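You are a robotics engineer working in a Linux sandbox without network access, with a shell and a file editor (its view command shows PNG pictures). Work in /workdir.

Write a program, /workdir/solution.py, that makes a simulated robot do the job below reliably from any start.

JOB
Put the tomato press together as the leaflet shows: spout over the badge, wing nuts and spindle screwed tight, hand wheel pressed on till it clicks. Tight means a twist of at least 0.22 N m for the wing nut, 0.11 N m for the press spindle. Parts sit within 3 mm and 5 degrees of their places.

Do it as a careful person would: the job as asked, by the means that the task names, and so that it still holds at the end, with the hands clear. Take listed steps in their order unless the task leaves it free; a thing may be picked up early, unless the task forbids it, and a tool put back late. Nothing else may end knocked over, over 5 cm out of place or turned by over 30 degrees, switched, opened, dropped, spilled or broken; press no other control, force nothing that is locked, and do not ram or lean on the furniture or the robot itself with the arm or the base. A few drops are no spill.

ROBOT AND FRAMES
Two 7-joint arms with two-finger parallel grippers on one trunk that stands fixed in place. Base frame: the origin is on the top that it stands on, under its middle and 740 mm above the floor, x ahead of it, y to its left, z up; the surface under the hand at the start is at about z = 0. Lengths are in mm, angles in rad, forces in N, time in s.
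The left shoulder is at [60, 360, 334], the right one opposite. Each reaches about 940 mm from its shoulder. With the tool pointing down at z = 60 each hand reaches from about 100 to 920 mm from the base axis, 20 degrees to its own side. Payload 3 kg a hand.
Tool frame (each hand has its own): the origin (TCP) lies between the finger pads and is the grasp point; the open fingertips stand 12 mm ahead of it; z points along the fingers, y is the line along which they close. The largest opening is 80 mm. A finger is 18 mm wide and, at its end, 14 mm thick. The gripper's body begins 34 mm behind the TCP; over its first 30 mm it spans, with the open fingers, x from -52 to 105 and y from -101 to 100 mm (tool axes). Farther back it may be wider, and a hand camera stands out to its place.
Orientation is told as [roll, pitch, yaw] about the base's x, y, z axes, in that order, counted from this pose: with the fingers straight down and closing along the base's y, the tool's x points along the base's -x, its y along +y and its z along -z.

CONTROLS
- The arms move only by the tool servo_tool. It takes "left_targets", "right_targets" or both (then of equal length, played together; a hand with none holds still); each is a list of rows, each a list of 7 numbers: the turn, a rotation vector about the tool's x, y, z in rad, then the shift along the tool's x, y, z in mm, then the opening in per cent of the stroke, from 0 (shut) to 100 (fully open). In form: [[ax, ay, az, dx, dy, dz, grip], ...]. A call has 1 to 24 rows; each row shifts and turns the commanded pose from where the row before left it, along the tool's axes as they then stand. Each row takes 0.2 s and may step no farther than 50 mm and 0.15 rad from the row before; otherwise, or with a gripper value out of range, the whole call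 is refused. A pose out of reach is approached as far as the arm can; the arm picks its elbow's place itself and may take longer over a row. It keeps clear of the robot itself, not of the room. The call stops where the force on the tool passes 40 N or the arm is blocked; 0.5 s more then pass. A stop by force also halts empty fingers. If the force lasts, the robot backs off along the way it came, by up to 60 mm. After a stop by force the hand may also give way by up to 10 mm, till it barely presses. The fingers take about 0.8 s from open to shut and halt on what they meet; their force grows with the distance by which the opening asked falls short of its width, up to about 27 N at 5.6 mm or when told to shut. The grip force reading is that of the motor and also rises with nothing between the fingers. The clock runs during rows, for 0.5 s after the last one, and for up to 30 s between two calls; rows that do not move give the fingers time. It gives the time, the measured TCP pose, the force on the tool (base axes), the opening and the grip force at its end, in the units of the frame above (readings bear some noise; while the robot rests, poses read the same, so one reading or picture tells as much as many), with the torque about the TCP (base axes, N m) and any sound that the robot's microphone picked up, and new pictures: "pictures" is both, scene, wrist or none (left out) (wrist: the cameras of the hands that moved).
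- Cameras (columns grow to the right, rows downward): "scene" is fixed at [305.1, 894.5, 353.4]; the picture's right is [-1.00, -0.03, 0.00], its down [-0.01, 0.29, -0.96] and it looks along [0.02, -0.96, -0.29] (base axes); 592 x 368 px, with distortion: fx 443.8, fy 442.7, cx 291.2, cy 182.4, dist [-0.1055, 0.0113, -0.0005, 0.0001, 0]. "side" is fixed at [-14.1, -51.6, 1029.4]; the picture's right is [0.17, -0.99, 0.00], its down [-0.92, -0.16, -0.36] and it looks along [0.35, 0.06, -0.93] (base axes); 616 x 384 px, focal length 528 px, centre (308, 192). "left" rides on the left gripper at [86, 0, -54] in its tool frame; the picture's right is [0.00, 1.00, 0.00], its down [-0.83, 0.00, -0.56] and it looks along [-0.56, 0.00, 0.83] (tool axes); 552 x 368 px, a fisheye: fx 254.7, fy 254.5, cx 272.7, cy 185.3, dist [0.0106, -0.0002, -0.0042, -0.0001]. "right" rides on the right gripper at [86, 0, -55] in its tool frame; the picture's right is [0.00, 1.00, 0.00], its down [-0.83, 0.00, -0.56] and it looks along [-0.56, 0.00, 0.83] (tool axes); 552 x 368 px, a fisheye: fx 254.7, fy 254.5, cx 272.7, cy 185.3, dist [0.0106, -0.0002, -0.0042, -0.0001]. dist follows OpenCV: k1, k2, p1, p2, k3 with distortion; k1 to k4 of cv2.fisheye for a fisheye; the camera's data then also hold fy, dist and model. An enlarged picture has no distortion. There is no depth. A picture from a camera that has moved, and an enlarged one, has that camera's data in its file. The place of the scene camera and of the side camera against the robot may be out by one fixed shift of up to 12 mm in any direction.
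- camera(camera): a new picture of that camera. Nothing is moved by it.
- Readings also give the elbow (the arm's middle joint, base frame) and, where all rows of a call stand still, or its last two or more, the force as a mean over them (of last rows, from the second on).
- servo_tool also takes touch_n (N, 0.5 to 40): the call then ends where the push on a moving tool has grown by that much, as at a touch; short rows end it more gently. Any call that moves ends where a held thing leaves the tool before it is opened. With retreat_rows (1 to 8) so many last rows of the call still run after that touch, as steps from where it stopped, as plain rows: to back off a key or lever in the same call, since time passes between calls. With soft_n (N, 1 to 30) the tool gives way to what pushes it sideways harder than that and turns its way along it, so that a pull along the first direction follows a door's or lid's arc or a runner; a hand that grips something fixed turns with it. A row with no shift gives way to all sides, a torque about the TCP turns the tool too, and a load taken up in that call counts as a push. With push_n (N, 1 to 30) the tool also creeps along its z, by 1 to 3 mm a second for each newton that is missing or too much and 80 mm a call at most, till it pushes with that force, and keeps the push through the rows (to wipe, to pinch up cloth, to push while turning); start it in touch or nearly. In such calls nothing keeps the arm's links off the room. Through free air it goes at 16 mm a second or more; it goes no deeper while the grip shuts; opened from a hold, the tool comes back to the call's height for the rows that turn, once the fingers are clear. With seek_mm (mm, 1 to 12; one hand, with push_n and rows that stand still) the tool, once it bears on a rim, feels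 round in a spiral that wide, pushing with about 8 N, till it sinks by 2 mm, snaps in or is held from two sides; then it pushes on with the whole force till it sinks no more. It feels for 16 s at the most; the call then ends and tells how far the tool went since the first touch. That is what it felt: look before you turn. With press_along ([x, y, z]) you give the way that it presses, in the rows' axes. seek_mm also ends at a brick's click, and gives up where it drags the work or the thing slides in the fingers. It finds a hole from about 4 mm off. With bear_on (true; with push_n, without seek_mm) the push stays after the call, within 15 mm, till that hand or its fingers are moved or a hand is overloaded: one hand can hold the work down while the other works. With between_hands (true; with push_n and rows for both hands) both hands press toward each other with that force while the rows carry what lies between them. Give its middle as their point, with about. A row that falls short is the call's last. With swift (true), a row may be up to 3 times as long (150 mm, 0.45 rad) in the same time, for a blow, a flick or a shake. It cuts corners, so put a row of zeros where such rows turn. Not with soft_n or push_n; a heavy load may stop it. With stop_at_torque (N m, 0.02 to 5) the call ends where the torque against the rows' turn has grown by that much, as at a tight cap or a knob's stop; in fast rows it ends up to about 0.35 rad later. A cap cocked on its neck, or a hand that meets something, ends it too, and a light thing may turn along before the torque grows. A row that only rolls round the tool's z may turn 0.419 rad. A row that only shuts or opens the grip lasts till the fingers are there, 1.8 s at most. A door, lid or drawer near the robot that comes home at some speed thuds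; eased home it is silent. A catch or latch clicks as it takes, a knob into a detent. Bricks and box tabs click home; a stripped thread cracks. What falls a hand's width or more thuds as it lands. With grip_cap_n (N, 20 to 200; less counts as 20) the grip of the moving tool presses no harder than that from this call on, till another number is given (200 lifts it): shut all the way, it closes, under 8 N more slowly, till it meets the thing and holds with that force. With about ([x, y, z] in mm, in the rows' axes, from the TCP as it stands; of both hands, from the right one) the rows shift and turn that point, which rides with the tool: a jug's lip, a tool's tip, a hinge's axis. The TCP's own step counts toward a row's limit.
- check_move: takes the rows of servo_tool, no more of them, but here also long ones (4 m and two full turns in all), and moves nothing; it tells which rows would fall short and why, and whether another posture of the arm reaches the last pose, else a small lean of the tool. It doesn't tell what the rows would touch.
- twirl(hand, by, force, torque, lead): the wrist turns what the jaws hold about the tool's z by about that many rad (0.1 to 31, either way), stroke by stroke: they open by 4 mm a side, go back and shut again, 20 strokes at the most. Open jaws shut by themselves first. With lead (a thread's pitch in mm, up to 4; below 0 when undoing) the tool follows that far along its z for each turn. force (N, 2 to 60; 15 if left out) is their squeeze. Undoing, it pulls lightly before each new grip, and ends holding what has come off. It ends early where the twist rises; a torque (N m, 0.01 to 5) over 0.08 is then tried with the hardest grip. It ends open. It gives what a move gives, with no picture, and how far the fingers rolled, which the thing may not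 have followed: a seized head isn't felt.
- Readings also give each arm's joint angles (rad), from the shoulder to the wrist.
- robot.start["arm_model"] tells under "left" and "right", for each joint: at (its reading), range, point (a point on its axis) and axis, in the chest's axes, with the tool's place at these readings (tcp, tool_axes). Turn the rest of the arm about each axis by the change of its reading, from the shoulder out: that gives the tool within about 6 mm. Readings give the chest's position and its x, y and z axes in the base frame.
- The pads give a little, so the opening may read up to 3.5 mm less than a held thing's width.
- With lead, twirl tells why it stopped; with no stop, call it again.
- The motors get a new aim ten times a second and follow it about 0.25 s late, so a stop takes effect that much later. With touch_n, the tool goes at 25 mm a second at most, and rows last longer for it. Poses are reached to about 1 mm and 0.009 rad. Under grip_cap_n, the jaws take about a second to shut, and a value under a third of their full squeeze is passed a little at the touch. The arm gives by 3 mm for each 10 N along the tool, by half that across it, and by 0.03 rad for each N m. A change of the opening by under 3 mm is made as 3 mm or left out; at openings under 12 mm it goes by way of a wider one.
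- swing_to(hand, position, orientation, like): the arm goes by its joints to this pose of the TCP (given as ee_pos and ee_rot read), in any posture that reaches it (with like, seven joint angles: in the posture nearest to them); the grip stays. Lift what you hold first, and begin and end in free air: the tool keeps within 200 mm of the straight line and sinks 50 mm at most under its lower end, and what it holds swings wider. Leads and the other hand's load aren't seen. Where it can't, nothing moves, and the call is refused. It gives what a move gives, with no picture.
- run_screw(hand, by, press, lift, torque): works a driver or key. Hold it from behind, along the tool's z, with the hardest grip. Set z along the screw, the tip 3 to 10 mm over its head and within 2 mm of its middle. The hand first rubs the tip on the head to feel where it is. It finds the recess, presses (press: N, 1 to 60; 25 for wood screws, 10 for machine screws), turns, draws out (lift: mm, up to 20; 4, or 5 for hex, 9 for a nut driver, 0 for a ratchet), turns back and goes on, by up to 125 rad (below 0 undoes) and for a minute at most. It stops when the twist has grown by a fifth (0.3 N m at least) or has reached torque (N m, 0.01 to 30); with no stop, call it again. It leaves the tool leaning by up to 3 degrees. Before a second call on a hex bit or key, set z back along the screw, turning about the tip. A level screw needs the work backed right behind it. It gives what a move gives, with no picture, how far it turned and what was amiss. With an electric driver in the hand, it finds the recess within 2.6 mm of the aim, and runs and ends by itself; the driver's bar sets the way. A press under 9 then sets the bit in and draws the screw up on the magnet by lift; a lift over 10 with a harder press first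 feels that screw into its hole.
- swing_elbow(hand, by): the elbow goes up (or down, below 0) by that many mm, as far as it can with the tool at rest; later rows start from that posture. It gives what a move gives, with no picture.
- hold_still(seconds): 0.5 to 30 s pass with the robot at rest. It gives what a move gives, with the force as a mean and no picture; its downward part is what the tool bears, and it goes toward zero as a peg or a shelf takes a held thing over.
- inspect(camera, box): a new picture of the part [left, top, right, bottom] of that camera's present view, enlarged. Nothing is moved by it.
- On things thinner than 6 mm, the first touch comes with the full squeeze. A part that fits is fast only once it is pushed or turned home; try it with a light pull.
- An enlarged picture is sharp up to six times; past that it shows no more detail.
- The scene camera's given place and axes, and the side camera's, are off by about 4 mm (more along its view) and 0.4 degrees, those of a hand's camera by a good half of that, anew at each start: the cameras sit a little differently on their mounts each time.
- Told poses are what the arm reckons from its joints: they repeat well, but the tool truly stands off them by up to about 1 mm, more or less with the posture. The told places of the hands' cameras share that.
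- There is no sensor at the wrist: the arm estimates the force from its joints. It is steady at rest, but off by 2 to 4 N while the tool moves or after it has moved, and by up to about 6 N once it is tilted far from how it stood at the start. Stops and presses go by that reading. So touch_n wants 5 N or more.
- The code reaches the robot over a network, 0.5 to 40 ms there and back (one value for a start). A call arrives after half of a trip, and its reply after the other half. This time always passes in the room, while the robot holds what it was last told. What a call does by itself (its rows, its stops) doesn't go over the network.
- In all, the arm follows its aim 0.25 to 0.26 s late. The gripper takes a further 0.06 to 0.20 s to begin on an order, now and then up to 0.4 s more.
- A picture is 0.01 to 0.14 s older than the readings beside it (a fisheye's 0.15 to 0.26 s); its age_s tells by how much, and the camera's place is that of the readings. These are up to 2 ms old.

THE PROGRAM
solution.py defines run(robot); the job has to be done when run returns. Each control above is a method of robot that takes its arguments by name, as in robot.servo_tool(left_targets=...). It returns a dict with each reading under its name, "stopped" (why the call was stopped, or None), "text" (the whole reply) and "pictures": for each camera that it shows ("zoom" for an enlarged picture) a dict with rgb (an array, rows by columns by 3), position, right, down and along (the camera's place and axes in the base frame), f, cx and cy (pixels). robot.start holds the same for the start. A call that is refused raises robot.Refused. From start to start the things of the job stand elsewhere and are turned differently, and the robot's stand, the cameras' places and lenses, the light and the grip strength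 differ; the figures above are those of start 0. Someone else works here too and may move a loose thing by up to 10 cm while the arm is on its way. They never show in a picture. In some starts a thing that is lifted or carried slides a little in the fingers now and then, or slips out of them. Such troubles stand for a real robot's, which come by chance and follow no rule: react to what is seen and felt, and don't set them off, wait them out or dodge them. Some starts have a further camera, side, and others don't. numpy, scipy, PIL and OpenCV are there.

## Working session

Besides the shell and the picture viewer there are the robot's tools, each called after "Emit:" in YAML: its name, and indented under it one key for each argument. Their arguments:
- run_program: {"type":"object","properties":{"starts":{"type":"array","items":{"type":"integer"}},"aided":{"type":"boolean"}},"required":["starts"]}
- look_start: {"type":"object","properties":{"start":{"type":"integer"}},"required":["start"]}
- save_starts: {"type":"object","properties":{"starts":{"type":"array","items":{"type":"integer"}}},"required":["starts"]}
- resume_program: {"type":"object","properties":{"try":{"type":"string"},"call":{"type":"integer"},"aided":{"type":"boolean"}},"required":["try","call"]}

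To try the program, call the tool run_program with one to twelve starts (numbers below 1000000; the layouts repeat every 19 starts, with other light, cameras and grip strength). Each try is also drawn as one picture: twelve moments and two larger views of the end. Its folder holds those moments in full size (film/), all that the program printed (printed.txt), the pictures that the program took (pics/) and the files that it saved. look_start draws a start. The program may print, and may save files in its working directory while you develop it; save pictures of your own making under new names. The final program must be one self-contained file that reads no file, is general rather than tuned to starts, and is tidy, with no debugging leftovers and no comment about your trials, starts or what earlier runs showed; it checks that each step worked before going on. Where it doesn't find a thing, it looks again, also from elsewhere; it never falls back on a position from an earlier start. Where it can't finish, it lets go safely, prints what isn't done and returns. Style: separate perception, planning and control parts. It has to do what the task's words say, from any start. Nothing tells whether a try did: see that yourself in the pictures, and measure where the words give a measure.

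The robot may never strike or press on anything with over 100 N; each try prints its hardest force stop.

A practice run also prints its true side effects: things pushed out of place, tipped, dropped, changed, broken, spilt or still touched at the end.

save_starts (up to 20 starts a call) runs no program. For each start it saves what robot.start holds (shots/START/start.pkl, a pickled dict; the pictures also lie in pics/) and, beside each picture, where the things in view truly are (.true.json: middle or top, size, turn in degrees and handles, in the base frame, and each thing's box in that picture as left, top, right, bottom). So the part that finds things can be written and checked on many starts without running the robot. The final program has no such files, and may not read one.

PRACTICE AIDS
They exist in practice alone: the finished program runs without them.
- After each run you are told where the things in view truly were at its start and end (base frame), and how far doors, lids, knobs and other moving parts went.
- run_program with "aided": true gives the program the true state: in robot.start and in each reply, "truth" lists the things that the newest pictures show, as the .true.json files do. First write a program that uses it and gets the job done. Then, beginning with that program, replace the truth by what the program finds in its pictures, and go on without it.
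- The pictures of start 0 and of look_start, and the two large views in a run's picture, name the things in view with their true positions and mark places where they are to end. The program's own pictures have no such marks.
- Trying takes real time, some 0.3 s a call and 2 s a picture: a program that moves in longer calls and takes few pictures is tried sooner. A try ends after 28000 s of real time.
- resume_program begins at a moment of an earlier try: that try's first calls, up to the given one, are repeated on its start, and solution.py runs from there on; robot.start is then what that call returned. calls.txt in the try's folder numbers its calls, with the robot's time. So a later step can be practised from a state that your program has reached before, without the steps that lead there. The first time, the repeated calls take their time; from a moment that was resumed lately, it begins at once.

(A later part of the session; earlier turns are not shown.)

```bash
cd /workdir; cat src/h_task.py src/e_ascene.py dev/log.py
```

```text
# ======================================================================================
# The job, step by step
# ======================================================================================

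class Assembler:
    """Carries out the leaflet's steps, and goes on from whatever it finds when one goes wrong."""

    ACTIONS_PER_STEP, TROUBLES_PER_STEP = 60, 12
    SEATED = 2.0       # a part that is seen within this height of its seat counts as seated
    CROWDING = 130.0   # loose parts that are nearer than this to each other may keep a hand away

    def __init__(self, robot):
        self.scene, self.refusal = Scene(), robot.Refused
        self.rig = Rig(robot, self.scene)
        self.observer = Observer(self.rig)
        self.handler = Handler(self.rig, self.observer)
        self.fastener = Fastener()
        self.astray = None    # the kind of a part that has fallen where the press has to be opened for it

    def prepare(self):
        for arm in self.rig.arms.values():
            arm.move(placed(arm.pose, [430, max(arm.pose[1, 3], -350), 370]))
            for _ in range(3):
                if arm.calibrate():
                    break
                arm.move(moved(arm.pose, (-40, 0, 0)))
        self.observer.survey({fit.kind for fit in LEAFLET_STEPS})
        if not self.scene.built:
            raise Trouble("the base of the press is nowhere to be seen")

    def assemble(self):
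        actions, troubles, in_doubt = Counter(), Counter(), False
        while self.scene.steps_left():
            fit = self.scene.steps_left()[0]
            if not actions[fit]: save_state(fit.kind, self.rig)    # DEV
            actions[fit] += 1
            if actions[fit] > self.ACTIONS_PER_STEP:
                raise Trouble(f"the {fit.kind} does not come to sit as it should")
            try:
                if in_doubt:
                    self.hands_up()
                    self.observer.survey({fit.kind, self.astray} | {b.kind for b in self.scene.loose if not b.sure})
                    save_state("surveyed", self.rig, self.astray)    # DEV
                    in_doubt = False
                done = self.rescue(fit) if self.astray else self.advance(fit)
                if done:
                    self.scene.build(done)
            except (Trouble, self.refusal) as trouble:
                troubles[fit] += 1
                in_doubt = in_doubt or not isinstance(trouble, NoWay)
                note("TROUBLE", trouble)
                if troubles[fit] == self.TROUBLES_PER_STEP:
                    raise
                print(f"At the {fit.kind}: {trouble}. Looking again.")

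    def advance(self, fit):
        """Do the next thing that this step needs. Returns the part once it is seen to be in place and fast."""
        if any(self.lay_aside(body) for body in self.in_the_way(fit)):
            return None
        holder = self.rig.holder()
        bodies = [holder.load] if holder else self.scene.at_press(fit.kind) or self.scene.of_kind(fit.kind)
        if not bodies or bodies[0].kind != fit.kind:
            raise Trouble(f"no {fit.kind} is at hand")
        body = min(bodies, key=lambda body: height_over_seat(body, fit, self.scene))
        height = math.inf if holder else height_over_seat(body, fit, self.scene)
        near = not holder and np.linalg.norm((body.middle - seat_of(fit, self.scene)[:3, 3])[:2]) < 15
        if near and not body.examined:
            return self.observer.examine(self.observer.go_above(body), body)
        if height > fit.stand_off + self.SEATED:
            return self.bring(fit, bodies)
        if fit.stand_off:
            return self.fasten(fit, body, height)
        return self.check(self.observer.go_above(body), body, fit)

    def rescue(self, fit):
        """Do the next thing that is needed to get at the part that has gone astray: take parts off, the last one first."""
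        if self.rig.holder():
            if not self.lay_aside(self.rig.holder().load):
                raise Trouble("there is nowhere to put down what is in the fingers")
            return
        seated = [body for body in self.scene.of_kind(fit.kind)
                  if height_over_seat(body, fit, self.scene) < fit.stand_off + self.SEATED]
        strays = [body for body in self.scene.at_press(self.astray) if body not in seated]
        note("RESCUE", self.astray, fit.kind, len(strays), len(seated))
        if not strays:
            self.astray = None
        elif not strays[0].examined:
            self.look_closer(strays[0])
        elif not self.lay_aside(strays[0]):
            if seated:
                self.take_off(fit, seated[0])
            elif self.scene.built[1:]:
                self.scene.unbuild()
            else:
                raise Trouble(f"neither hand gets at the {self.astray}")

    def check(self, arm, body, fit):
        """Look at a part. Returns it if it is on its seat."""
        self.observer.examine(arm, body)
        note("CHECK", fit.kind, (inverse(self.scene.part(fit.mate).pose) @ body.pose)[:3, 3] - fit.seat, yaw_of(inverse(self.scene.built[0].pose) @ body.pose), height_over_seat(body, fit, self.scene))
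        if height_over_seat(body, fit, self.scene) > self.SEATED:
            return None
        seat = seat_of(fit, self.scene)
        body.pose = placed(body.upright_pose, [*(body.upright_pose if fit.play else seat)[:2, 3], seat[2, 3]])
        if fit.kind == "crossbar":
            body.pose = nearest_alike(fit.kind, seat, body.pose)
        return body

    def plan(self, body, goal, without=(), besides=()):
        holder = self.rig.holder()
        held = holder and (holder.side, Grasp(inverse(holder.grip), holder.gap + 1.0))
        return plan_move(body, goal, self.scene, self.rig.working_spaces([body, *without], besides), held)

    def carry(self, body, move):
        """Take a part to where the move ends. Returns the arm that then holds it there, or None."""
        note("=====", body.kind, move.side, "held" if self.rig.holder() else body.middle, math.degrees(math.acos(-min(move.pick.grasp.pose[2, 2], 1) * .99999)), move.pick.grasp.width, move.cost, move.put.part[:3, 3], tilt_of(move.put.part), move.pick.opening, move.put.opening, move.put.rise)
        arm, body.snug = self.rig.take_turn(move.side), False
        if not arm.load:
            tool = self.handler.approach(arm, body, move.pick)
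            if tool is None or not self.handler.pick(arm, body, move.pick, tool):
                return None
        return arm if self.handler.put(arm, move.put, move.place) else None

    def in_the_way(self, fit):
        """The parts of later steps that are in the fingers, on this step's part or on the press,
        or that the crossbar would shut in."""
        if self.rig.holder():
            return [body for body in [self.rig.holder().load] if body.kind != fit.kind]
        later, base = [body for body in self.scene.loose if body.kind != fit.kind], self.scene.built[0]
        found = [rider for body in self.scene.of_kind(fit.kind) for rider in self.scene.riders(body)]
        found += [body for body in later if base.covers(body.middle) and body.middle[2] > BASE_TOP]
        if fit.kind == "crossbar":
            crossbar = Body(fit.kind, seat_of(fit, self.scene))
            found += [body for body in later
                      if crossbar.covers(body.middle, -SHUT_IN) and not self.plan(body, None, besides=[crossbar])]
        return found

    def lay_aside(self, body):
        """Move a part to an open spot. Returns whether there is a way to do so."""
        move = self.plan(body, None)
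        arm = move and self.carry(body, move)
        if arm:
            self.handler.let_go(arm, move.put)
        return bool(move)

    def bring(self, fit, bodies):
        """Make one move toward the goal with the handiest of these parts."""
        goal = goal_of(fit, self.scene)
        plans = [(move, body) for body in bodies for move in [self.plan(body, goal)] if move]
        if not plans:
            return self.make_way(min(bodies, key=lambda body: body.examined))
        move, body = min(plans, key=lambda plan: (plan[0].place is not goal, plan[0].cost))
        arm = self.carry(body, move)
        if not arm:
            return None
        if move.place is goal and goal.straight:
            return self.drive_home(arm, body, fit, move.put, fit.stand_off)
        if move.place is goal and fit.play:
            self.handler.centre(arm)
        self.handler.let_go(arm, move.put)
        return None

    def look_closer(self, body):
        self.observer.examine(self.observer.go_above(body), body)
        self.scene.set_down(body)

    def make_way(self, body):
        """No way was found to take this part to its place. Perhaps it lies otherwise than it seemed from afar,
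        or something keeps the hands from it, or it would be easier to take from somewhere else."""
        if self.rig.holder():
            raise Trouble(f"there is nowhere to put the {body.kind} down")
        if not body.examined:
            return self.look_closer(body)
        if body.moves < 7 and self.lay_aside(body):
            return None
        neighbours = sorted((other for other in self.scene.loose if other is not body
                             and np.linalg.norm(other.middle - body.middle) < self.CROWDING + other.shape.reach),
                            key=lambda other: np.linalg.norm(other.middle - body.middle))
        if neighbours and self.plan(body, None, neighbours) and any(map(self.lay_aside, neighbours)):
            return None
        if body not in self.scene.at_press(body.kind):
            raise Trouble(f"no way was found to take the {body.kind} to its place")
        print(f"The {body.kind} lies where no hand gets at it. Opening the press again.")
        self.astray = body.kind
        return None

    def take_from_above(self, fit, body, height, by_wings):
        """Put a hand on a part that stands on its seat, in line with it. Returns the arm and its hold, or None twice."""
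        found = MovePlanner(body, self.rig.working_spaces([body]), WING_FORK if by_wings else None).hold_from_above()
        if not found:
            raise Trouble(f"neither hand gets above the {fit.kind}")
        note("===== fasten", fit.kind, height, found[0], found[1].cost, found[1].joints)
        arm, hold = self.rig.take_turn(found[0]), found[1]
        tool = self.handler.approach(arm, body, hold, keep_upright=True)
        if tool is None or abs(height_over_seat(body, fit, self.scene) - height) > self.SEATED:
            return None, None
        self.handler.reach(arm, body, tool)
        if by_wings:
            arm.set_opening(hold.grasp.width)
        elif not self.handler.close_on(arm, body, hold):
            return None, None
        return arm, hold

    def fasten(self, fit, body, height):
        """Drive on a part that has been started on its seat."""
        body.snug = body.snug and height < self.SEATED
        arm, hold = self.take_from_above(fit, body, height, fit.kind == "nut" and body.snug)
        return arm and self.drive_home(arm, body, fit, hold, height)

    def take_off(self, fit, body):
        """Do the next thing that is needed to get a part off its seat."""
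        height = height_over_seat(body, fit, self.scene)
        if not fit.thread:
            if not self.lay_aside(body):
                raise Trouble(f"the {fit.kind} cannot be taken off again")
            return
        by_wings = fit.kind == "nut" and body.snug and height < self.SEATED
        arm, hold = self.take_from_above(fit, body, height, by_wings)
        if not arm:
            return
        body.snug = not by_wings
        if by_wings:
            self.fastener.loosen(arm)
        elif self.fastener.run_up(arm, fit.thread, fit.stand_off - height):
            arm.opening, body.pose = 0.0, arm.pose @ inverse(hold.grasp.pose)
            arm.take(body, inverse(hold.grasp.pose))
            self.handler.lift(arm, hold, arm.model.tool(hold.hover)[2, 3] + fit.stand_off)
            return
        body.pose = placed(upright(arm.pose @ inverse(hold.grasp.pose)), body.pose[:3, 3])
        self.handler.let_go(arm, hold._replace(opening=max(hold.opening, arm.opening)))
        self.observer.examine(arm, body)

    def drive_home(self, arm, body, fit, hold, height):
        """Press, spin down or tighten the part in the fingers. Returns it if it is then fast on its seat."""
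        fast = False
        if not fit.thread:
            fast = self.fastener.press(arm)
        elif body.snug:
            fast = body.snug = self.fastener.tighten(arm, fit.thread)
        else:
            body.snug = self.fastener.run_down(arm, fit.thread, height)
        body.pose = placed(upright(arm.pose @ inverse(hold.grasp.pose)), seat_of(fit, self.scene)[:3, 3])
        if hold.grasp is WING_FORK[0]:
            body.pose = body.pose @ rot_z(FORK_LAG)
            arm.rows([[0, 0, -FORK_LAG / 3, 0, 0, 0]] * 3)
        self.handler.let_go(arm, hold._replace(opening=max(hold.opening, arm.opening)))
        seated = self.check(arm, body, fit)
        return seated if fast else None

    def hands_up(self):
        """Open the fingers that hold no part, and lift both hands clear of everything."""
        for arm in self.rig.arms.values():
            if not arm.load and arm.opening < arm.gap - 1:
                arm.set_opening(min(arm.gap + 9, FULL_GAP))
            self.rig.rise(arm, self.rig.spaces(arm))

    def retire(self):
        """Lay down what is still held, and take both hands away."""
        self.hands_up()
        for _ in range(3):
            if self.rig.holder():
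                self.lay_aside(self.rig.holder().load)
        for arm in self.rig.arms.values():
            self.rig.park(arm)


def run(robot):
    robot = Counted(robot)    # DEV
    assembler = Assembler(robot)
    try:
        assembler.prepare()
        assembler.assemble()
        print("The press is put together.")
    except (Trouble, robot.Refused) as trouble:
        print(f"Stopped, as {trouble}. Not done: {', '.join(fit.kind for fit in assembler.scene.steps_left())}.")
    try:
        assembler.retire()
    except (Trouble, robot.Refused) as trouble:
        print(f"The hands could not be taken away, as {trouble}.")


# ======================================================================================
# What is known about the table
# ======================================================================================

SHUT_IN = 50.0    # nearer than this to the press, a hand hardly gets down to the table


def pieces_of(group):
    """The shapes of a group of bodies, each with its pose in the first one's frame."""
    return [(body.shape, inverse(group[0].pose) @ body.pose) for body in group]


def move_group(group, pose):
    """Move bodies together, so that the first one comes to this pose."""
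    for body, (_, relative) in zip(group, pieces_of(group)):
        body.pose = pose @ relative


class Scene:
    """The things on the table."""

    def __init__(self):
        self.loose, self.built, self.boards, self.others = [], [], [], []
        self.walls = (690.0, -530.0)
        self.absent = []    # bodies that a close look did not find where they were thought to be

    def bodies(self, without=()):
        return [b for b in self.loose + self.built + self.boards + self.others if b not in without]

    def blockers(self, without=()):
        return [(b.shape, b.pose) for b in self.loose + self.built if b not in without]

    def part(self, kind):
        return next(b for b in self.built if b.kind == kind)

    def build(self, body):
        """From now on the body is a part of the press."""
        self.loose.remove(body)
        self.built.append(body)

    def unbuild(self):
        """The last part of the press no longer counts as one."""
        self.loose.append(self.built.pop())

    def steps_left(self):
        return LEAFLET_STEPS[max(len(self.built) - 1, 0):]

    def of_kind(self, kind):
        return [body for body in self.loose if body.kind == kind]

    def at_press(self, kind):
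        """The loose parts of a kind that lie on the press or right beside it."""
        return [body for body in self.of_kind(kind) if self.built[0].covers(body.middle, -SHUT_IN)]

    def riders(self, body):
        """The loose parts that lie on this one."""
        if body.kind not in TOPS or tilt_of(body.pose) > 0.1:
            return []
        return [other for other in self.loose if other is not body and body.covers(other.middle, 3.0)
                and 0 < other.surface(6.0)[:, 2].min() - body.pose[2, 3] < TOPS[body.kind] + 5]

    def relocate(self, body, pose):
        """A part has been carried to this pose, with whatever lay on it."""
        riders = self.riders(body)
        move_group([body, *riders], pose)
        body.moves += 1
        for rider in riders:
            rider.examined = False

    def groups(self):
        """The parts of the press, in groups that have play against each other."""
        loose = [("basin",), ("disc",), ("drum",), ("plate", "button")]
        groups = [[body for body in self.built if body.kind in kinds] for kinds in loose]
        return [group for group in [[b for b in self.built if b not in sum(groups, [])], *groups] if group]

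    def flats(self):
        """The level tops on which things may lie: (body, height of its top)."""
        return [(b, b.pose[2, 3] + TOPS[b.kind]) for b in self.boards + self.built if b.kind in TOPS]

    def ground(self, points, inset=0.0):
        """The height of the top that lies under each point."""
        heights = np.zeros(len(points))
        for body, top in self.flats():
            heights[body.covers(points, inset) & (points[:, 2] > top - 20)] = top
        for peg in self.pegs(WASHER_PEGS):
            heights[np.linalg.norm(points[:, :2] - peg[:2, 3], axis=1) < 7 - inset / 2] = WASHER_PEG_TOP
        return heights

    def clearance(self, body):
        """How far a body is above what it lies on."""
        points = body.surface(3.0)
        return (points[:, 2] - self.ground(points, 2.5)).min()

    def set_down(self, body):
        """Take out a small error in the height at which a loose body was seen."""
        clearance = self.clearance(body)
        if abs(clearance) < (3.5 if body.examined else 6.0):
            body.pose = moved(body.pose, -clearance * UP)

    def resting_places(self, places):
        """Those of the places at which a thing could lie, each at the height of what it would lie on."""
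        keep = (places[:, 0] < self.walls[0]) & (places[:, 1] > self.walls[1])
        places = places[keep]
        found = [places + self.ground(places + 20 * UP)[:, None] * UP]
        found += [places[body.covers(places)] + top * UP for body, top in self.flats() if top > 40]
        for peg in self.pegs(WASHER_PEGS):
            found.append(places[np.linalg.norm(places[:, :2] - peg[:2, 3], axis=1) < 12] + WASHER_PEG_TOP * UP)
        return np.concatenate(found)

    def pegs(self, frames):
        return [board.pose @ frame for board in self.boards if board.kind == "peg board" for frame in frames]


class HeightMap:
    """The height of everything that stands on the table, seen from above."""

    CORNER, SIZE, CELL = np.array([-150.0, -750.0]), np.array([960.0, 1620.0]), 1.5
    BLOCK = 8

    def __init__(self, bodies):
        self.heights = np.zeros((self.SIZE / self.CELL).astype(int), np.float32)
        for points in [TRUNK.surface(4.0)] + [b.surface(4.0 if b.shape.reach > 200 else 1.4) for b in bodies]:
            np.maximum.at(self.heights, self.cells(points, self.CELL, self.heights), points[:, 2])
        self._grown = {}

    def raised(self, height, nearest_x):
        """The map as if things of this height stood everywhere beyond the given x."""
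        result, first = copy.copy(self), int((nearest_x - self.CORNER[0]) / self.CELL)
        result.heights, result._grown = self.heights.copy(), {}
        result.heights[first:] = np.maximum(self.heights[first:], height)
        return result

    def cells(self, points, size, grid):
        index = ((points[..., :2] - self.CORNER) / size).astype(np.int32)
        return np.clip(index[..., 0], 0, grid.shape[0] - 1), np.clip(index[..., 1], 0, grid.shape[1] - 1)

    def height(self, points, margin):
        """The greatest height within the margin around each point."""
        if margin not in self._grown:
            width = 2 * int(round(margin / self.CELL)) + 1
            disc = cv2.getStructuringElement(cv2.MORPH_ELLIPSE, (width, width))
            self._grown[margin] = cv2.dilate(self.heights, disc)
        return self._grown[margin][self.cells(points, self.CELL, self.heights)]

    def ball_height(self, centres, radius):
        """The lowest height that a ball's centre may have at each place."""
        size = self.CELL * self.BLOCK
        if ("ball", radius) not in self._grown:
            rows, columns = self.heights.shape
            coarse = self.heights.reshape(rows // self.BLOCK, self.BLOCK, -1, self.BLOCK).max((1, 3))
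            n = int(radius / size) + 1
            padded, grown = np.pad(coarse, n), np.zeros_like(coarse)
            for i, j in itertools.product(range(-n, n + 1), repeat=2):
                gap = max(0.0, math.hypot(i, j) - 0.7) * size
                if gap < radius:
                    window = padded[n + i:n + i + len(coarse), n + j:n + j + coarse.shape[1]]
                    grown = np.maximum(grown, window + math.sqrt(radius ** 2 - gap ** 2))
            self._grown["ball", radius] = grown
        grown = self._grown["ball", radius]
        return grown[self.cells(centres, size, grown)]


import pickle as _pk, time as _tm, os as _os
np.set_printoptions(suppress=True,linewidth=220,precision=2,floatmode='fixed')
_L=dict(f=None,n=0,calls=0,t=0,robot=None)
def note(*a):
    if _L['f'] is None: _L['f']=open('log.txt','w')
    print('[%d]'%_L['calls'],*[('%.3f'%x if isinstance(x,float) else x) for x in a],file=_L['f'],flush=True)
def show(views,items,others=()):
    names={id(v):k for k,v in SHAPES.items()};names[id(FINGER)]='finger';nm=lambda L:[(names[id(s)],p) for s,p in L]
    _pk.dump(([(int(v.rgb.sum()),v.pose,v.focal,v.centre,nm(v.blockers),v.wood) for v in views],nm(items),nm(others)),open('d%03d_%d_%s.pkl'%(_L['n']+1,_L['calls'],names[id(items[0][0])]),'wb'))
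    for v in views:
        im=v.rgb[:,:,::-1].astype(np.float32);g=200/max(np.percentile(im,97),1)
        im=np.clip(255*(im*g/255)**0.75,0,255).astype(np.uint8).copy()
        for sh,pose in items:
            p,t=visible_edges(sh,pose,v,others)
            for u in v.project(apply(pose,p)): cv2.circle(im,(int(round(u[0]*16)),int(round(u[1]*16))),14,(0,255,0),-1,cv2.LINE_AA,4)
        _L['n']+=1;cv2.imwrite('s%03d_%d.jpg'%(_L['n'],_L['calls']),im)
class Counted:
    def __init__(s,r,first=0): s.r=r;s.start=r.start;s.Refused=r.Refused;_L['calls']=first;s.last=r.start
    def fill(s):
        s.start=dict(s.start);s.start['pictures']={k:s.r.camera(camera=k)['pictures'][k] for k in SIDES};_L['calls']+=2;return s
    def __getattr__(s,k):
        f=getattr(s.r,k)
        def g(**kw):
            _L['calls']+=1
            r=f(**kw)
            if 'left_ee_pos' in r: s.last=r
            st=[l for l in r.get('text','').split('\n') if l.startswith('stops so far') or 'sound' in l.lower() or 'heard' in l.lower()]
            if st and st!=_L.get('st'): note('  REPLY',st)
            if st: _L['st']=st
            for t in r.get('truth',[]):
                key=(t['name'],*t['centre'],t['yaw'] if t['name'].split()[-1] in('base','basin','nut','crossbar','spindle') else 0,t.get('tilt'))
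                if key not in _L.setdefault('seen',set()):
                    if _L['calls']>60: note('    TRUTH',*key)
                    _L['seen'].add(key)
            if _L.get('g') is None: _L['g']=open('moves.txt','w')
            side=kw.get('hand') or kw.get('camera') or ('left' if 'left_targets' in kw else 'right' if 'right_targets' in kw else None)
            if side in SIDES and k!='inspect' and side+'_ee_pos' in r: print(_L['calls'],k[:5],side[0],len(kw.get(side+'_targets',())),*[np.array(r[side+'_'+x]) for x in ('ee_pos','ee_rot','joint angles','ft_force')],r[side+'_finger_gap'],{a:b for a,b in kw.items() if a[-2:] in('_n','mm') or a=='stop_at_torque'} or '',(r['stopped'] or '')[:70],[l for l in r['text'].split('\n') if 'sound' in l.lower() or 'heard' in l.lower()] or '',file=_L['g'],flush=True)
            return r
        return g
def tell(robot,kinds=None):
    r=robot.camera(camera='side')
    for t in r.get('truth',[]):
        if kinds is None or any(k in t['name'] for k in kinds): note('  TRUTH',t['name'],t['centre'],t['yaw'],t['tilt'],t.get('foot_top_z'))
def save_state(tag,rig,extra=None):
    sc=rig.scene;f=lambda L:[(b.kind,b.pose,None) for b in L]
    _pk.dump(dict(calls=_L['calls'],loose=f(sc.loose),built=f(sc.built),boards=f(sc.boards),others=f(sc.others),walls=sc.walls,extra=extra,
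        arms={s:dict(mount_error=a.mount_error,wood=a.wood,opening=a.opening,grip=a.grip,first_grip=a.first_grip,load_width=a.load_width,load=sc.loose.index(a.load) if a.load else None) for s,a in rig.arms.items()}),open('state_%04d_%s.pkl'%(_L['calls'],tag),'wb'))
def load_state(rig,S):
    sc=rig.scene
    def f(L):
        out=[Body(k,p) for k,p,_ in L]
        for b,x in zip(out,L):
            if x[2] is not None and L is S['built']: b.pose=L[0][1]@x[2]
        return out
    sc.loose,sc.built,sc.boards,sc.others,sc.walls=f(S['loose']),f(S['built']),f(S['boards']),f(S['others']),S['walls']
    for x in sc.built:
        x.pose=shift(*x.pose[:3,3])@rot_z(yaw_of(x.pose))
    for s,a in rig.arms.items():
        for k,v in S['arms'][s].items(): setattr(a,k,v)
        a.load=None if a.load is None else sc.loose[a.load]
def dump_survey(sc,views,spots,kinds):
    names={id(v):k for k,v in SHAPES.items()};names[id(FINGER)]='finger';nm=lambda L:[(names[id(s)],p) for s,p in L];f=lambda L:[(b.kind,b.pose,None) for b in L]
    _pk.dump(([(int(v.rgb.sum()),v.pose,v.focal,v.centre,nm(v.blockers),v.wood) for v in views],[],[]),open('sv_%d.pkl'%_L['calls'],'wb'))
    _pk.dump(dict(loose=f(sc.loose),built=f(sc.built),boards=f(sc.boards),others=f(sc.others),walls=sc.walls,spots=spots,kinds=kinds),open('svs_%d.pkl'%_L['calls'],'wb'))
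    note('DUMP',kinds,spots)
```

```bash
cd /workdir; cat src/g_skills.py
```

```text
# ======================================================================================
# Control II: both arms among the things on the table
# ======================================================================================

TALLEST_LOOSE_THING = 160.0


class Rig:
    """Moves the arms without collisions."""

    def __init__(self, robot, scene):
        self.scene = scene
        self.arms = {side: Arm(robot, side) for side in SIDES}

    def other(self, arm):
        return self.arms["left" if arm.side == "right" else "right"]

    def holder(self):
        """The arm that has a part in its fingers, if any."""
        return next((arm for arm in self.arms.values() if arm.load), None)

    def heights(self, without=(), besides=()):
        """Until the leaflet has been seen, the far part of the table is kept clear of."""
        heights = HeightMap([*self.scene.bodies([*without, *(arm.load for arm in self.arms.values())]), *besides])
        heights = heights if self.scene.built else heights.raised(TALLEST_LOOSE_THING, 100.0)
        return heights if self.scene.others else heights.raised(SHAPES["leaflet"].high[2] + 7, 540.0)

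    def space(self, arm, heights=None, other_joints=None):
        other = self.other(arm)
        return FreeSpace(heights or self.heights(), self.scene.walls, arm.model, other.model,
                         other.joints if other_joints is None else other_joints)

    def spaces(self, arm):
        """The arm's free space if loose things might stand anywhere, and as they were last seen."""
        heights = self.heights()
        return self.space(arm, heights.raised(TALLEST_LOOSE_THING, 100.0)), self.space(arm, heights)

    def working_spaces(self, without, besides=()):
        """Each arm's free space for handling these parts, with the other arm parked."""
        heights = self.heights(without, besides)
        return {side: self.space(arm, heights, parking_for(self.other(arm).model, self.scene))
                for side, arm in self.arms.items()}

    def rise(self, arm, spaces):
        """Lift the hand straight up to where it may travel."""
        for _ in range(8):
            for space in spaces:
                top = space.above(arm.joints, arm.points())
                if top is not None:
                    return None if top is arm.joints else arm.go(arm.model.tool(top))
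            if spaces[-1].hovers([arm.pose], arm.points())[0]:
                return None
            arm.go(moved(arm.pose, 25 * UP), touch_n=BUMP)

    def cross(self, arm, joints, spaces):
        """Swing from one posture over the things to another one."""
        points = arm.points()
        for _ in range(5):
            path = next(filter(None, (space.path(arm.joints, joints, points) for space in spaces)), None)
            if path is None:
                break
            refused = next((r for r in map(arm.swing, path) if r is not None), None)
            if refused is None:
                return
            arm.model.shun(refused)
            if spaces[-1].way_free(arm.joints, [arm.pose, arm.model.tool(refused)], points):
                arm.move(arm.model.tool(refused))
            if not arm.model.welcome(joints)[0]:
                if distance_between(arm.pose, arm.model.tool(joints)) < 5:
                    return
                break
        raise NoWay(f"the {arm.side} arm finds no way to where it is needed")

    def travel(self, arm, joints):
        """Take the arm to a posture: up, across, and down with care."""
        spaces = self.spaces(arm)
        self.rise(arm, spaces)
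        top = spaces[0].above(joints, arm.points())
        self.cross(arm, joints if top is None else top, spaces)
        if distance_between(arm.pose, arm.model.tool(joints)) > 8:
            arm.go(arm.model.tool(joints), step=10.0, touch_n=BUMP)

    def is_parked(self, arm):
        return np.abs(arm.joints - parking_for(arm.model, self.scene)).max() < 0.2

    def park(self, arm):
        if not self.is_parked(arm):
            self.travel(arm, parking_for(arm.model, self.scene))

    def working_arm(self):
        return min(self.arms.values(), key=self.is_parked)

    def take_turn(self, side):
        """The arm of that side, with the other one out of its way."""
        self.park(self.other(self.arms[side]))
        return self.arms[side]


# ======================================================================================
# Control III: going to look
# ======================================================================================

class Observer:
    """Takes the pictures that tell where things are, and keeps the scene up to date."""

    # The lines across the table along which each hand looks, at first and when something is missing.
    LANES = [{"left": 290, "right": -220}, {"left": 120, "right": -380}, {"left": 440, "right": -50}]
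    TABLE_FRAMES = (((-180, -165), (45, 60)), ((-45, -165), (180, 60)))
    ROOM_FRAME = ((-180, -170), (180, 70))
    STEPS_ASIDE = [(0, 0, 0)] + [(reach * math.cos(a), reach * math.sin(a), lift)
                                 for a in circle_of(12) for reach in (45, 80) for lift in (0, 30, 70)]

    def __init__(self, rig):
        self.rig, self.scene = rig, rig.scene

    def _go_to_look(self, arm, eye, aim):
        """Bring the hand's camera to look from about this place. Returns whether it gets there."""
        joints = self.rig.spaces(arm)[0].lookout(eye, aim, arm.joints, arm.points())
        try:
            if joints is not None:
                self.rig.travel(arm, joints)
                arm.rest()
        except NoWay:
            return False
        return joints is not None

    def _sweep(self, side, y):
        """Pictures of a strip of the table from three places, and one of the room behind it."""
        arm, views, wide = self.rig.take_turn(side), [], []
        if not arm.load:
            arm.set_opening(FULL_GAP)
        for eye in ((450, y, 420), (210, y + 110, 420), (210, y - 110, 420)):
            if self._go_to_look(arm, eye, (325, y, 0)):
                views += [arm.zoom(*frame) for frame in self.TABLE_FRAMES]
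        if not self.scene.others and self._go_to_look(arm, (230, y - 60, 450), (600, y - 170, 50)):
            wide.append(arm.zoom(*self.ROOM_FRAME))
        if views and not arm.wood.any():
            arm.wood[:] = wood_chroma(views)
        return views, wide

    def _circle(self, spot):
        """Closer pictures of the table around a spot, from four sides."""
        arm, views = self.rig.take_turn("left" if spot[1] > 0 else "right"), []
        corners = np.array([(1, 1, 0), (-1, 1, 0), (-1, -1, 0), (1, -1, 0)])
        for corner in corners:
            if self._go_to_look(arm, spot + corner * (105, 125, 0) + 340 * UP, spot + 30 * UP):
                views += [arm.photo(spot + 65 * quarter + 40 * UP, 100.0) for quarter in corners]
        return views

    def survey(self, wanted):
        """Look over the whole table, and from more places until the press and the wanted kinds of part are found."""
        scene, views, wide_views, spots = self.scene, [], [], []
        held, wary = self.rig.holder() and self.rig.holder().load, bool(scene.built)
        lost = [body for body in scene.loose if body.kind in wanted and not body.sure]
        for lanes in self.LANES:
            for side in sorted(SIDES, key=lambda s: self.rig.is_parked(self.rig.arms[s])):
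                near, wide = self._sweep(side, lanes[side])
                views, wide_views = views + near, wide_views + wide
            if wide_views:
                read_walls(scene, views + wide_views)
            found = read_table(scene, views, wide_views, held, missing_kinds(scene, wanted, wary), spots)
            note("survey", [(b.kind, b.middle.round()) for b in scene.bodies()])
            if found and not spots and missing_kinds(scene, wanted, wary):
                doubtful = [scene.built[0], *lost, *(b for b in scene.loose if b.kind in wanted and not b.sure)]
                spots = [spot for spot, _ in spread_out(((b.middle * (1, 1, 0), b) for b in doubtful), 130.0)][:3]
                views += [view for spot in spots for view in self._circle(spot)]
                dump_survey(scene, views, spots, missing_kinds(scene, wanted, True))    # DEV
                found = read_table(scene, views, wide_views, held, missing_kinds(scene, wanted, wary), spots)
                note("survey", [(b.kind, b.middle.round()) for b in scene.bodies()])
            if found and not missing_kinds(scene, wanted, False):
                return

    def close_views(self, arm, subjects, margin, others):
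        """Pictures of each subject (some points) from two places near the hand's pose, to which it returns."""
        home, space, hand = arm.pose, self.rig.space(arm), arm.points()
        points = np.concatenate([subject[::len(subject) // 40 + 1] for subject in subjects])
        poses = [moved(home, step) for step in self.STEPS_ASIDE]
        ways = [[home, placed(home, [*home[:2, 3], pose[2, 3]]), pose] for pose in poses]
        sights = unit([(pose @ CAMERA_MOUNT)[:3, 3] - points.mean(0) for pose in poses])
        shares = np.array([arm.share_seen(pose, points, others) for pose in poses])
        merits = shares / (shares.max() + 0.01) + 0.3 * sights[:, 2] - 0.002 * np.array(self.STEPS_ASIDE)[:, 2]
        merits[0] += 0.1
        pairs = merits + merits[:, None] + 1.6 * np.minimum(np.arccos(np.clip(sights @ sights.T, -1, 1)), 0.5)
        free = functools.lru_cache(None)(lambda k: k == 0 or space.way_free(arm.joints, ways[k], hand))
        ranked = (divmod(k, len(poses)) for k in np.argsort(-pairs, axis=None))
        views = []
        for k in sorted(set(next(pair for pair in ranked if free(pair[0]) and free(pair[1]))), reverse=True):
            if k and "force" in str(arm.move(*ways[k][1:])):
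                raise Trouble(f"the {arm.side} hand met something on its way to a look")
            arm.rest()
            views += [arm.photo(subject, margin) for subject in subjects]
            if k:
                arm.go(*ways[k][1::-1])
        return views

    def locate_support(self, arm, hold, place):
        """The pose, measured from close by, of the thing onto which the held part is to go."""
        support, shape = place.support, arm.load.shape
        middles = [(x, 0, 0) for x in COLUMNS] if arm.load.kind == "crossbar" else [(0, 0, 0)]
        radius = 5.0 if arm.load.kind in ("crossbar", "sleeve", "washer", "nut", "button") else shape.high[0] + 8
        ring = np.array([(radius * math.cos(a), radius * math.sin(a), place.entry + 1) for a in circle_of(12)])
        others = self.scene.blockers([arm.load, support])
        views = self.close_views(arm, [apply(hold.part, ring + middle) for middle in middles], 22.0, others)
        doubt, widest = (1e-4, 1e-4, 0.01, 3, 3, 2), 3.0
        if support in self.scene.built:
            if fit_press(self.scene, views) < 0.35:
                show(views, self.scene.blockers([arm.load]))
                raise Trouble("the press is not where it was")
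            doubt, widest = (1e-4, 1e-4, 0.005, 1, 1, 0.7), 1.5
        others = self.scene.blockers([arm.load, support])
        pose, _ = best_fit(support.shape, support.pose, views, doubt, others, widest=widest)
        note("support", support.kind, pose[:3, 3], "moved", pose[:3, 3] - support.pose[:3, 3], _)
        show(views, [(support.shape, pose)], others)
        if support not in self.scene.built:
            support.pose = pose
        return pose

    def go_above(self, body):
        """The arm whose camera looks down on a part from close by. If none does, one is brought there."""
        arm = self.rig.working_arm()
        if arm.pose[2, 2] < -0.8 and np.linalg.norm(arm.pose[:3, 3] - body.middle) < 160 or self.rig.holder():
            return arm
        spaces = self.rig.working_spaces([])
        for height, x, side in itertools.product((190, 270), (50, -50, 110), (arm.side, self.rig.other(arm).side)):
            looker = self.rig.arms[side]
            joints = spaces[side].lookout(body.middle + (x, 0, height), body.middle, looker.joints, looker.points())
            if joints is not None:
                self.rig.travel(self.rig.take_turn(side), joints)
                return looker
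        return arm

    def examine(self, arm, body):
        """Measure a loose part's pose from close by; if it is on the press, the press's too."""
        mark = LOOKS[body.kind].mark or body.shape
        subject = np.concatenate([body.surface(9.0), apply(body.pose, mark.surface(2.0 if mark is not body.shape else 9.0))])
        views = self.close_views(arm, [subject], 14.0, self.scene.blockers())
        if self.scene.built[0].covers(body.middle) and body.middle[2] > BASE_TOP:
            fit_press(self.scene, views, [(body.shape, body.pose)])
        area = body.middle[:2] + np.array([[-1], [1]]) * (15 + body.shape.reach / 3)
        match = Search(body.kind, views, self.scene, area, without=[body]).close_up(body.pose)
        note("examine", body.kind, match.body.middle, tilt_of(match.body.pose), "moved", match.body.middle - body.middle, match.likeness)
        show(views, [(body.shape, match.body.pose)], self.scene.blockers([body]))
        if match.likeness < PLAUSIBLE + 0.1:
            self.scene.absent.append(copy.copy(body))
            raise Trouble(f"the {body.kind} is not where it was")
        body.pose, body.examined, body.sure = match.body.pose, True, True

    def measure_grip(self, arm):
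        """Measure how the held part sits in the fingers."""
        body = arm.load
        arm.rest()
        view = arm.photo(apply(arm.pose @ arm.grip, body.shape.surface(9.0)), 8.0)
        view.pose, view.blockers = inverse(arm.pose) @ view.pose, arm.blockers(np.eye(4))[:2]
        grip, support = held_pose(body.shape, arm.first_grip, arm.grip, view, [arm.last_down, -arm.pose[2, :3]])
        note("grip", body.kind, arm.gap, (grip @ inverse(arm.first_grip))[:3, 3], rotation_vector(grip @ inverse(arm.first_grip)), support)
        show([view], [(body.shape, grip)])
        arm.grip, arm.last_down = grip, -arm.pose[2, :3]


# ======================================================================================
# Control IV: taking and placing parts
# ======================================================================================

class Handler:
    """Picks parts up and sets them down."""

    def __init__(self, rig, observer):
        self.rig, self.scene, self.observer = rig, rig.scene, observer

    def approach(self, arm, body, hold, keep_upright=False):
        """Hover over a part and look at it. Returns the tool's pose for the grip, or None if the part
        lies so differently that the grip has to be planned again."""
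        arm.set_opening(hold.opening)
        self.rig.travel(arm, hold.hover)
        self.observer.examine(arm, body)
        if not keep_upright:
            self.scene.set_down(body)
        tool = nearest_alike(body.kind, body.upright_pose if keep_upright else body.pose, hold.part) @ hold.grasp.pose
        miss = (tool - hold.tool)[:3, 3] * [1, 1, 0.7]
        if np.linalg.norm(miss) < 3.5 and angle_between(tool, hold.tool) < 0.1:
            return tool
        note("replan", miss, angle_between(tool, hold.tool))
        return None

    def reach(self, arm, body, tool):
        """Bring the open fingers down around a part: right down to the ground, if a thin one lies there."""
        tips = apply(tool, finger_points(arm.gap, 3.0))
        tips = tips[tips[:, 2] < tips[:, 2].min() + 0.8]
        ground = np.maximum(self.rig.heights([body]).height(tips, 0), self.scene.ground(tips))
        grounded = body.kind in ("nut", "washer") and np.median(tips[:, 2] - ground) < 2.4
        arm.settle(moved(tool, 22 * UP), tolerance=0.6, lean=0.02)
        stop = arm.lower(arm.pose[2, 3] - tool[2, 3] + 0.2, 2.0, touch_n=TOUCH + 1)
        note("down", bool(stop), arm.pose[:3, 3] - tool[:3, 3], arm.force)
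        if arm.pose[2, 3] > tool[2, 3] + 3:
            raise Trouble(f"the fingers met something on their way to the {body.kind}")
        if grounded and not stop:
            stop = arm.lower(6.0, 0.8, touch_n=TOUCH - 1)
            note("grounded", bool(stop), arm.pose[:3, 3] - tool[:3, 3], arm.force)
        elif stop and not grounded:
            arm.lower(-0.8, 1.0)

    def close_on(self, arm, body, hold):
        """Shut the fingers on a part. If they get no good grip, they leave it again. Returns whether they hold it."""
        width = hold.grasp.width
        arm.shut_gently(width)
        note("shut", arm.gap, arm.force)
        by_wing_tips = body.kind == "nut" and width > 38
        least = 39.7 - 0.4 * body.fumbles if by_wing_tips else max(width / 2, width - 5.0) - 0.5
        if least < arm.gap < min(1.5 * width, width + 5.0):
            return True
        body.fumbles += 1
        self.let_go(arm, hold)
        if body.fumbles % 3 == 0:
            raise Trouble(f"the fingers do not close on the {body.kind} as they should")
        return False

    def pick(self, arm, body, hold, tool):
        """Take a part and lift it. Returns whether it is in the fingers."""
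        hover = arm.pose[2, 3]
        self.reach(arm, body, tool)
        if not self.close_on(arm, body, hold):
            return False
        body.pose, miss = tool @ inverse(hold.grasp.pose), inverse(arm.pose) @ tool
        arm.take(body, moved(miss, (0, -miss[1, 3], 0)) @ inverse(hold.grasp.pose))
        self.lift(arm, hold, hover)
        return True

    def lift(self, arm, hold, height):
        body = arm.load
        if arm.lower(-12.0, 4.0, touch_n=BUMP):
            self.let_go(arm, hold)
            raise Trouble(f"the {body.kind} does not come up")
        arm.go(placed(arm.pose, [*arm.pose[:2, 3], height]), step=20.0)
        self.observer.measure_grip(arm)

    def insert(self, arm, target, hold, place):
        """Lower the held part onto its seat by feel. Returns whether it got there."""
        tool = target @ inverse(arm.grip)
        arm.settle(moved(tool, (place.entry + 5) * UP), arm.grip[:3, 3], lean=0.008)
        end = hold.rise if place.drop else -3.0
        entered = tool[2, 3] + max(place.entry - 5, 4)
        if not arm.feel_down(entered, 1.0) and arm.pose[2, 3] > tool[2, 3] + place.entry - 3 > tool[2, 3] + 3:
            arm.seek()
        for height, step in ((4 + hold.rise, 4.0), (end, 1.0)):
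            if arm.pose[2, 3] > entered + 2 or not arm.feel_down(tool[2, 3] + height, step):
                break
        note("inserted", apply(arm.pose, arm.grip[:3, 3]) - target[:3, 3], arm.force, arm.torque)
        return arm.pose[2, 3] < tool[2, 3] + hold.rise + 3.0

    def put(self, arm, hold, place):
        """Take the held part to a place and seat it there, still holding it.
        Returns False if it has shifted in the fingers so far that the move has to be planned again."""
        if has_shifted(arm.grip, hold):
            return False
        self.rig.travel(arm, hold.hover)
        hover, seat = arm.pose, place.support and inverse(place.support.pose) @ hold.part
        for _ in range(3):
            if place.support:
                hold = hold._replace(part=self.observer.locate_support(arm, hold, place) @ seat)
            self.observer.measure_grip(arm)
            if has_shifted(arm.grip, hold):
                return False
            if self.insert(arm, hold.part, hold, place):
                self.scene.relocate(arm.load, place.at_rest(hold.part))
                return True
            arm.go(placed(arm.pose, [*arm.pose[:2, 3], hover[2, 3]]), hover, step=10.0)
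        raise Trouble(f"the {arm.load.kind} does not go into its place")

    def centre(self, arm):
        """Slide the held part, and whatever it touches, to the middle of the press."""
        aside = (self.scene.built[0].pose - arm.pose @ arm.grip)[:3, 3] * (1, 1, 0)
        note("centre", aside)
        if np.linalg.norm(aside) > 0.5:
            arm.settle(moved(arm.pose, aside + 2.0 * UP), arm.grip[:3, 3], lean=0.02)
            arm.feel_down(arm.pose[2, 3] - 4.0, 1.0)
            arm.load.pose = moved(arm.load.pose, aside)

    def let_go(self, arm, hold):
        arm.load = None
        arm.set_opening(hold.opening)
        note("open", arm.gap, arm.force)
        arm.lower(-12.0, 4.0)
        arm.go(placed(arm.pose, [*arm.pose[:2, 3], arm.model.tool(hold.hover)[2, 3]]), step=25.0)


def has_shifted(grip, hold):
    """Whether a part sits in the fingers so differently that the hand may lack room."""
    change = grip @ hold.grasp.pose
    return np.linalg.norm(change[:3, 3]) > 2.5 or np.linalg.norm(rotation_vector(change)) > 0.07


class Fastener:
    """Screws or presses a part home. The hand is on it already, in line with it."""

    TWIST_RESERVE = 3.0    # the wrist's torque is only an estimate, and includes the fingers' rubbing

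    @staticmethod
    def run_down(arm, thread, height):
        """Spin a part down its thread, for as long as the hand stays over it. Returns whether it came to a stop."""
        start, travel = arm.pose[:3, 3], 0.0
        while travel < height + 2 * thread.pitch:
            rolled, stop = arm.twirl(3 * math.pi, thread)
            if stop or rolled < 0.1 or np.linalg.norm((arm.pose[:3, 3] - start)[:2]) > 2.5:
                return "twist" in str(stop)
            travel += thread.pitch * rolled / (2 * math.pi)
            arm.settle(placed(upright(arm.pose, 0.0, -UP), start - min(travel, height) * UP), tolerance=0.7, lean=0.02)
        return False

    @staticmethod
    def run_up(arm, thread, height):
        """Spin a part up its thread by this height. Returns whether it has come off in the fingers."""
        start, width, travel = arm.pose[:3, 3], arm.gap, 0.0
        while travel < height + 2 * thread.pitch:
            rolled, stop = arm.twirl(-3 * math.pi, thread)
            if stop or abs(rolled) < 0.1 or arm.gap < width + 2.5:
                break
            travel += thread.pitch * abs(rolled) / (2 * math.pi)
            arm.settle(placed(upright(arm.pose, 0.0, -UP), start + min(travel, height) * UP), tolerance=0.7, lean=0.02)
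        return width / 2 < arm.gap < width + 2.5

    @staticmethod
    def loosen(arm):
        """One stroke backward, as far as the wrist goes; then the fingers come off the wings again."""
        for _ in range(16):
            if arm.model.slack(arm.joints) < 0.15 or arm.rows([[0, 0, -0.1, 0, 0, 0]]):
                break
            note("loosen", arm.twist())
        arm.rows([[0, 0, FORK_LAG / 3, 0, 0, 0]] * 3)

    def tighten(self, arm, thread):
        """One stroke in small steps, until the part resists hard, or fairly hard for long. Returns whether it does."""
        arm.rest()
        idle, twists = arm.twist(), [0.0] * 12
        while len(twists) < 76 and not arm.rows([[0, 0, 0.05, 0, 0, 0]]) and arm.model.slack(arm.joints) > 0.03:
            twists.append(arm.twist() - idle)
            if max(twists[-1], 1.5 * np.median(twists[-12:])) > self.TWIST_RESERVE * thread.tight:
                note("tighten", np.array(twists[12:]), arm.gap)
                return True
        note("tighten FAILED", np.array(twists[12:]), arm.gap)
        return False

    @staticmethod
    def push(arm, force):
        """Push straight down, then ease off. Returns whether something was heard to click."""
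        arm.rows([[0.0] * 6] * 15, push_n=force)
        note("push", arm.pose[:3, 3], arm.force, arm.reply.get("heard"))
        clicked = any(sound in str(arm.reply.get("heard")) for sound in ("click", "snap"))
        arm.rows([[0.0] * 6] * 10, push_n=1.0)
        return clicked

    def press(self, arm):
        """Press a part home. Returns whether it clicked, or else holds against a light pull."""
        if self.push(arm, 26.0):
            return True
        holds = bool(arm.lower(-7.0, 0.5, touch_n=TOUCH))
        note("pull", holds, arm.pose[:3, 3], arm.force)
        return self.push(arm, 30.0) or holds
```

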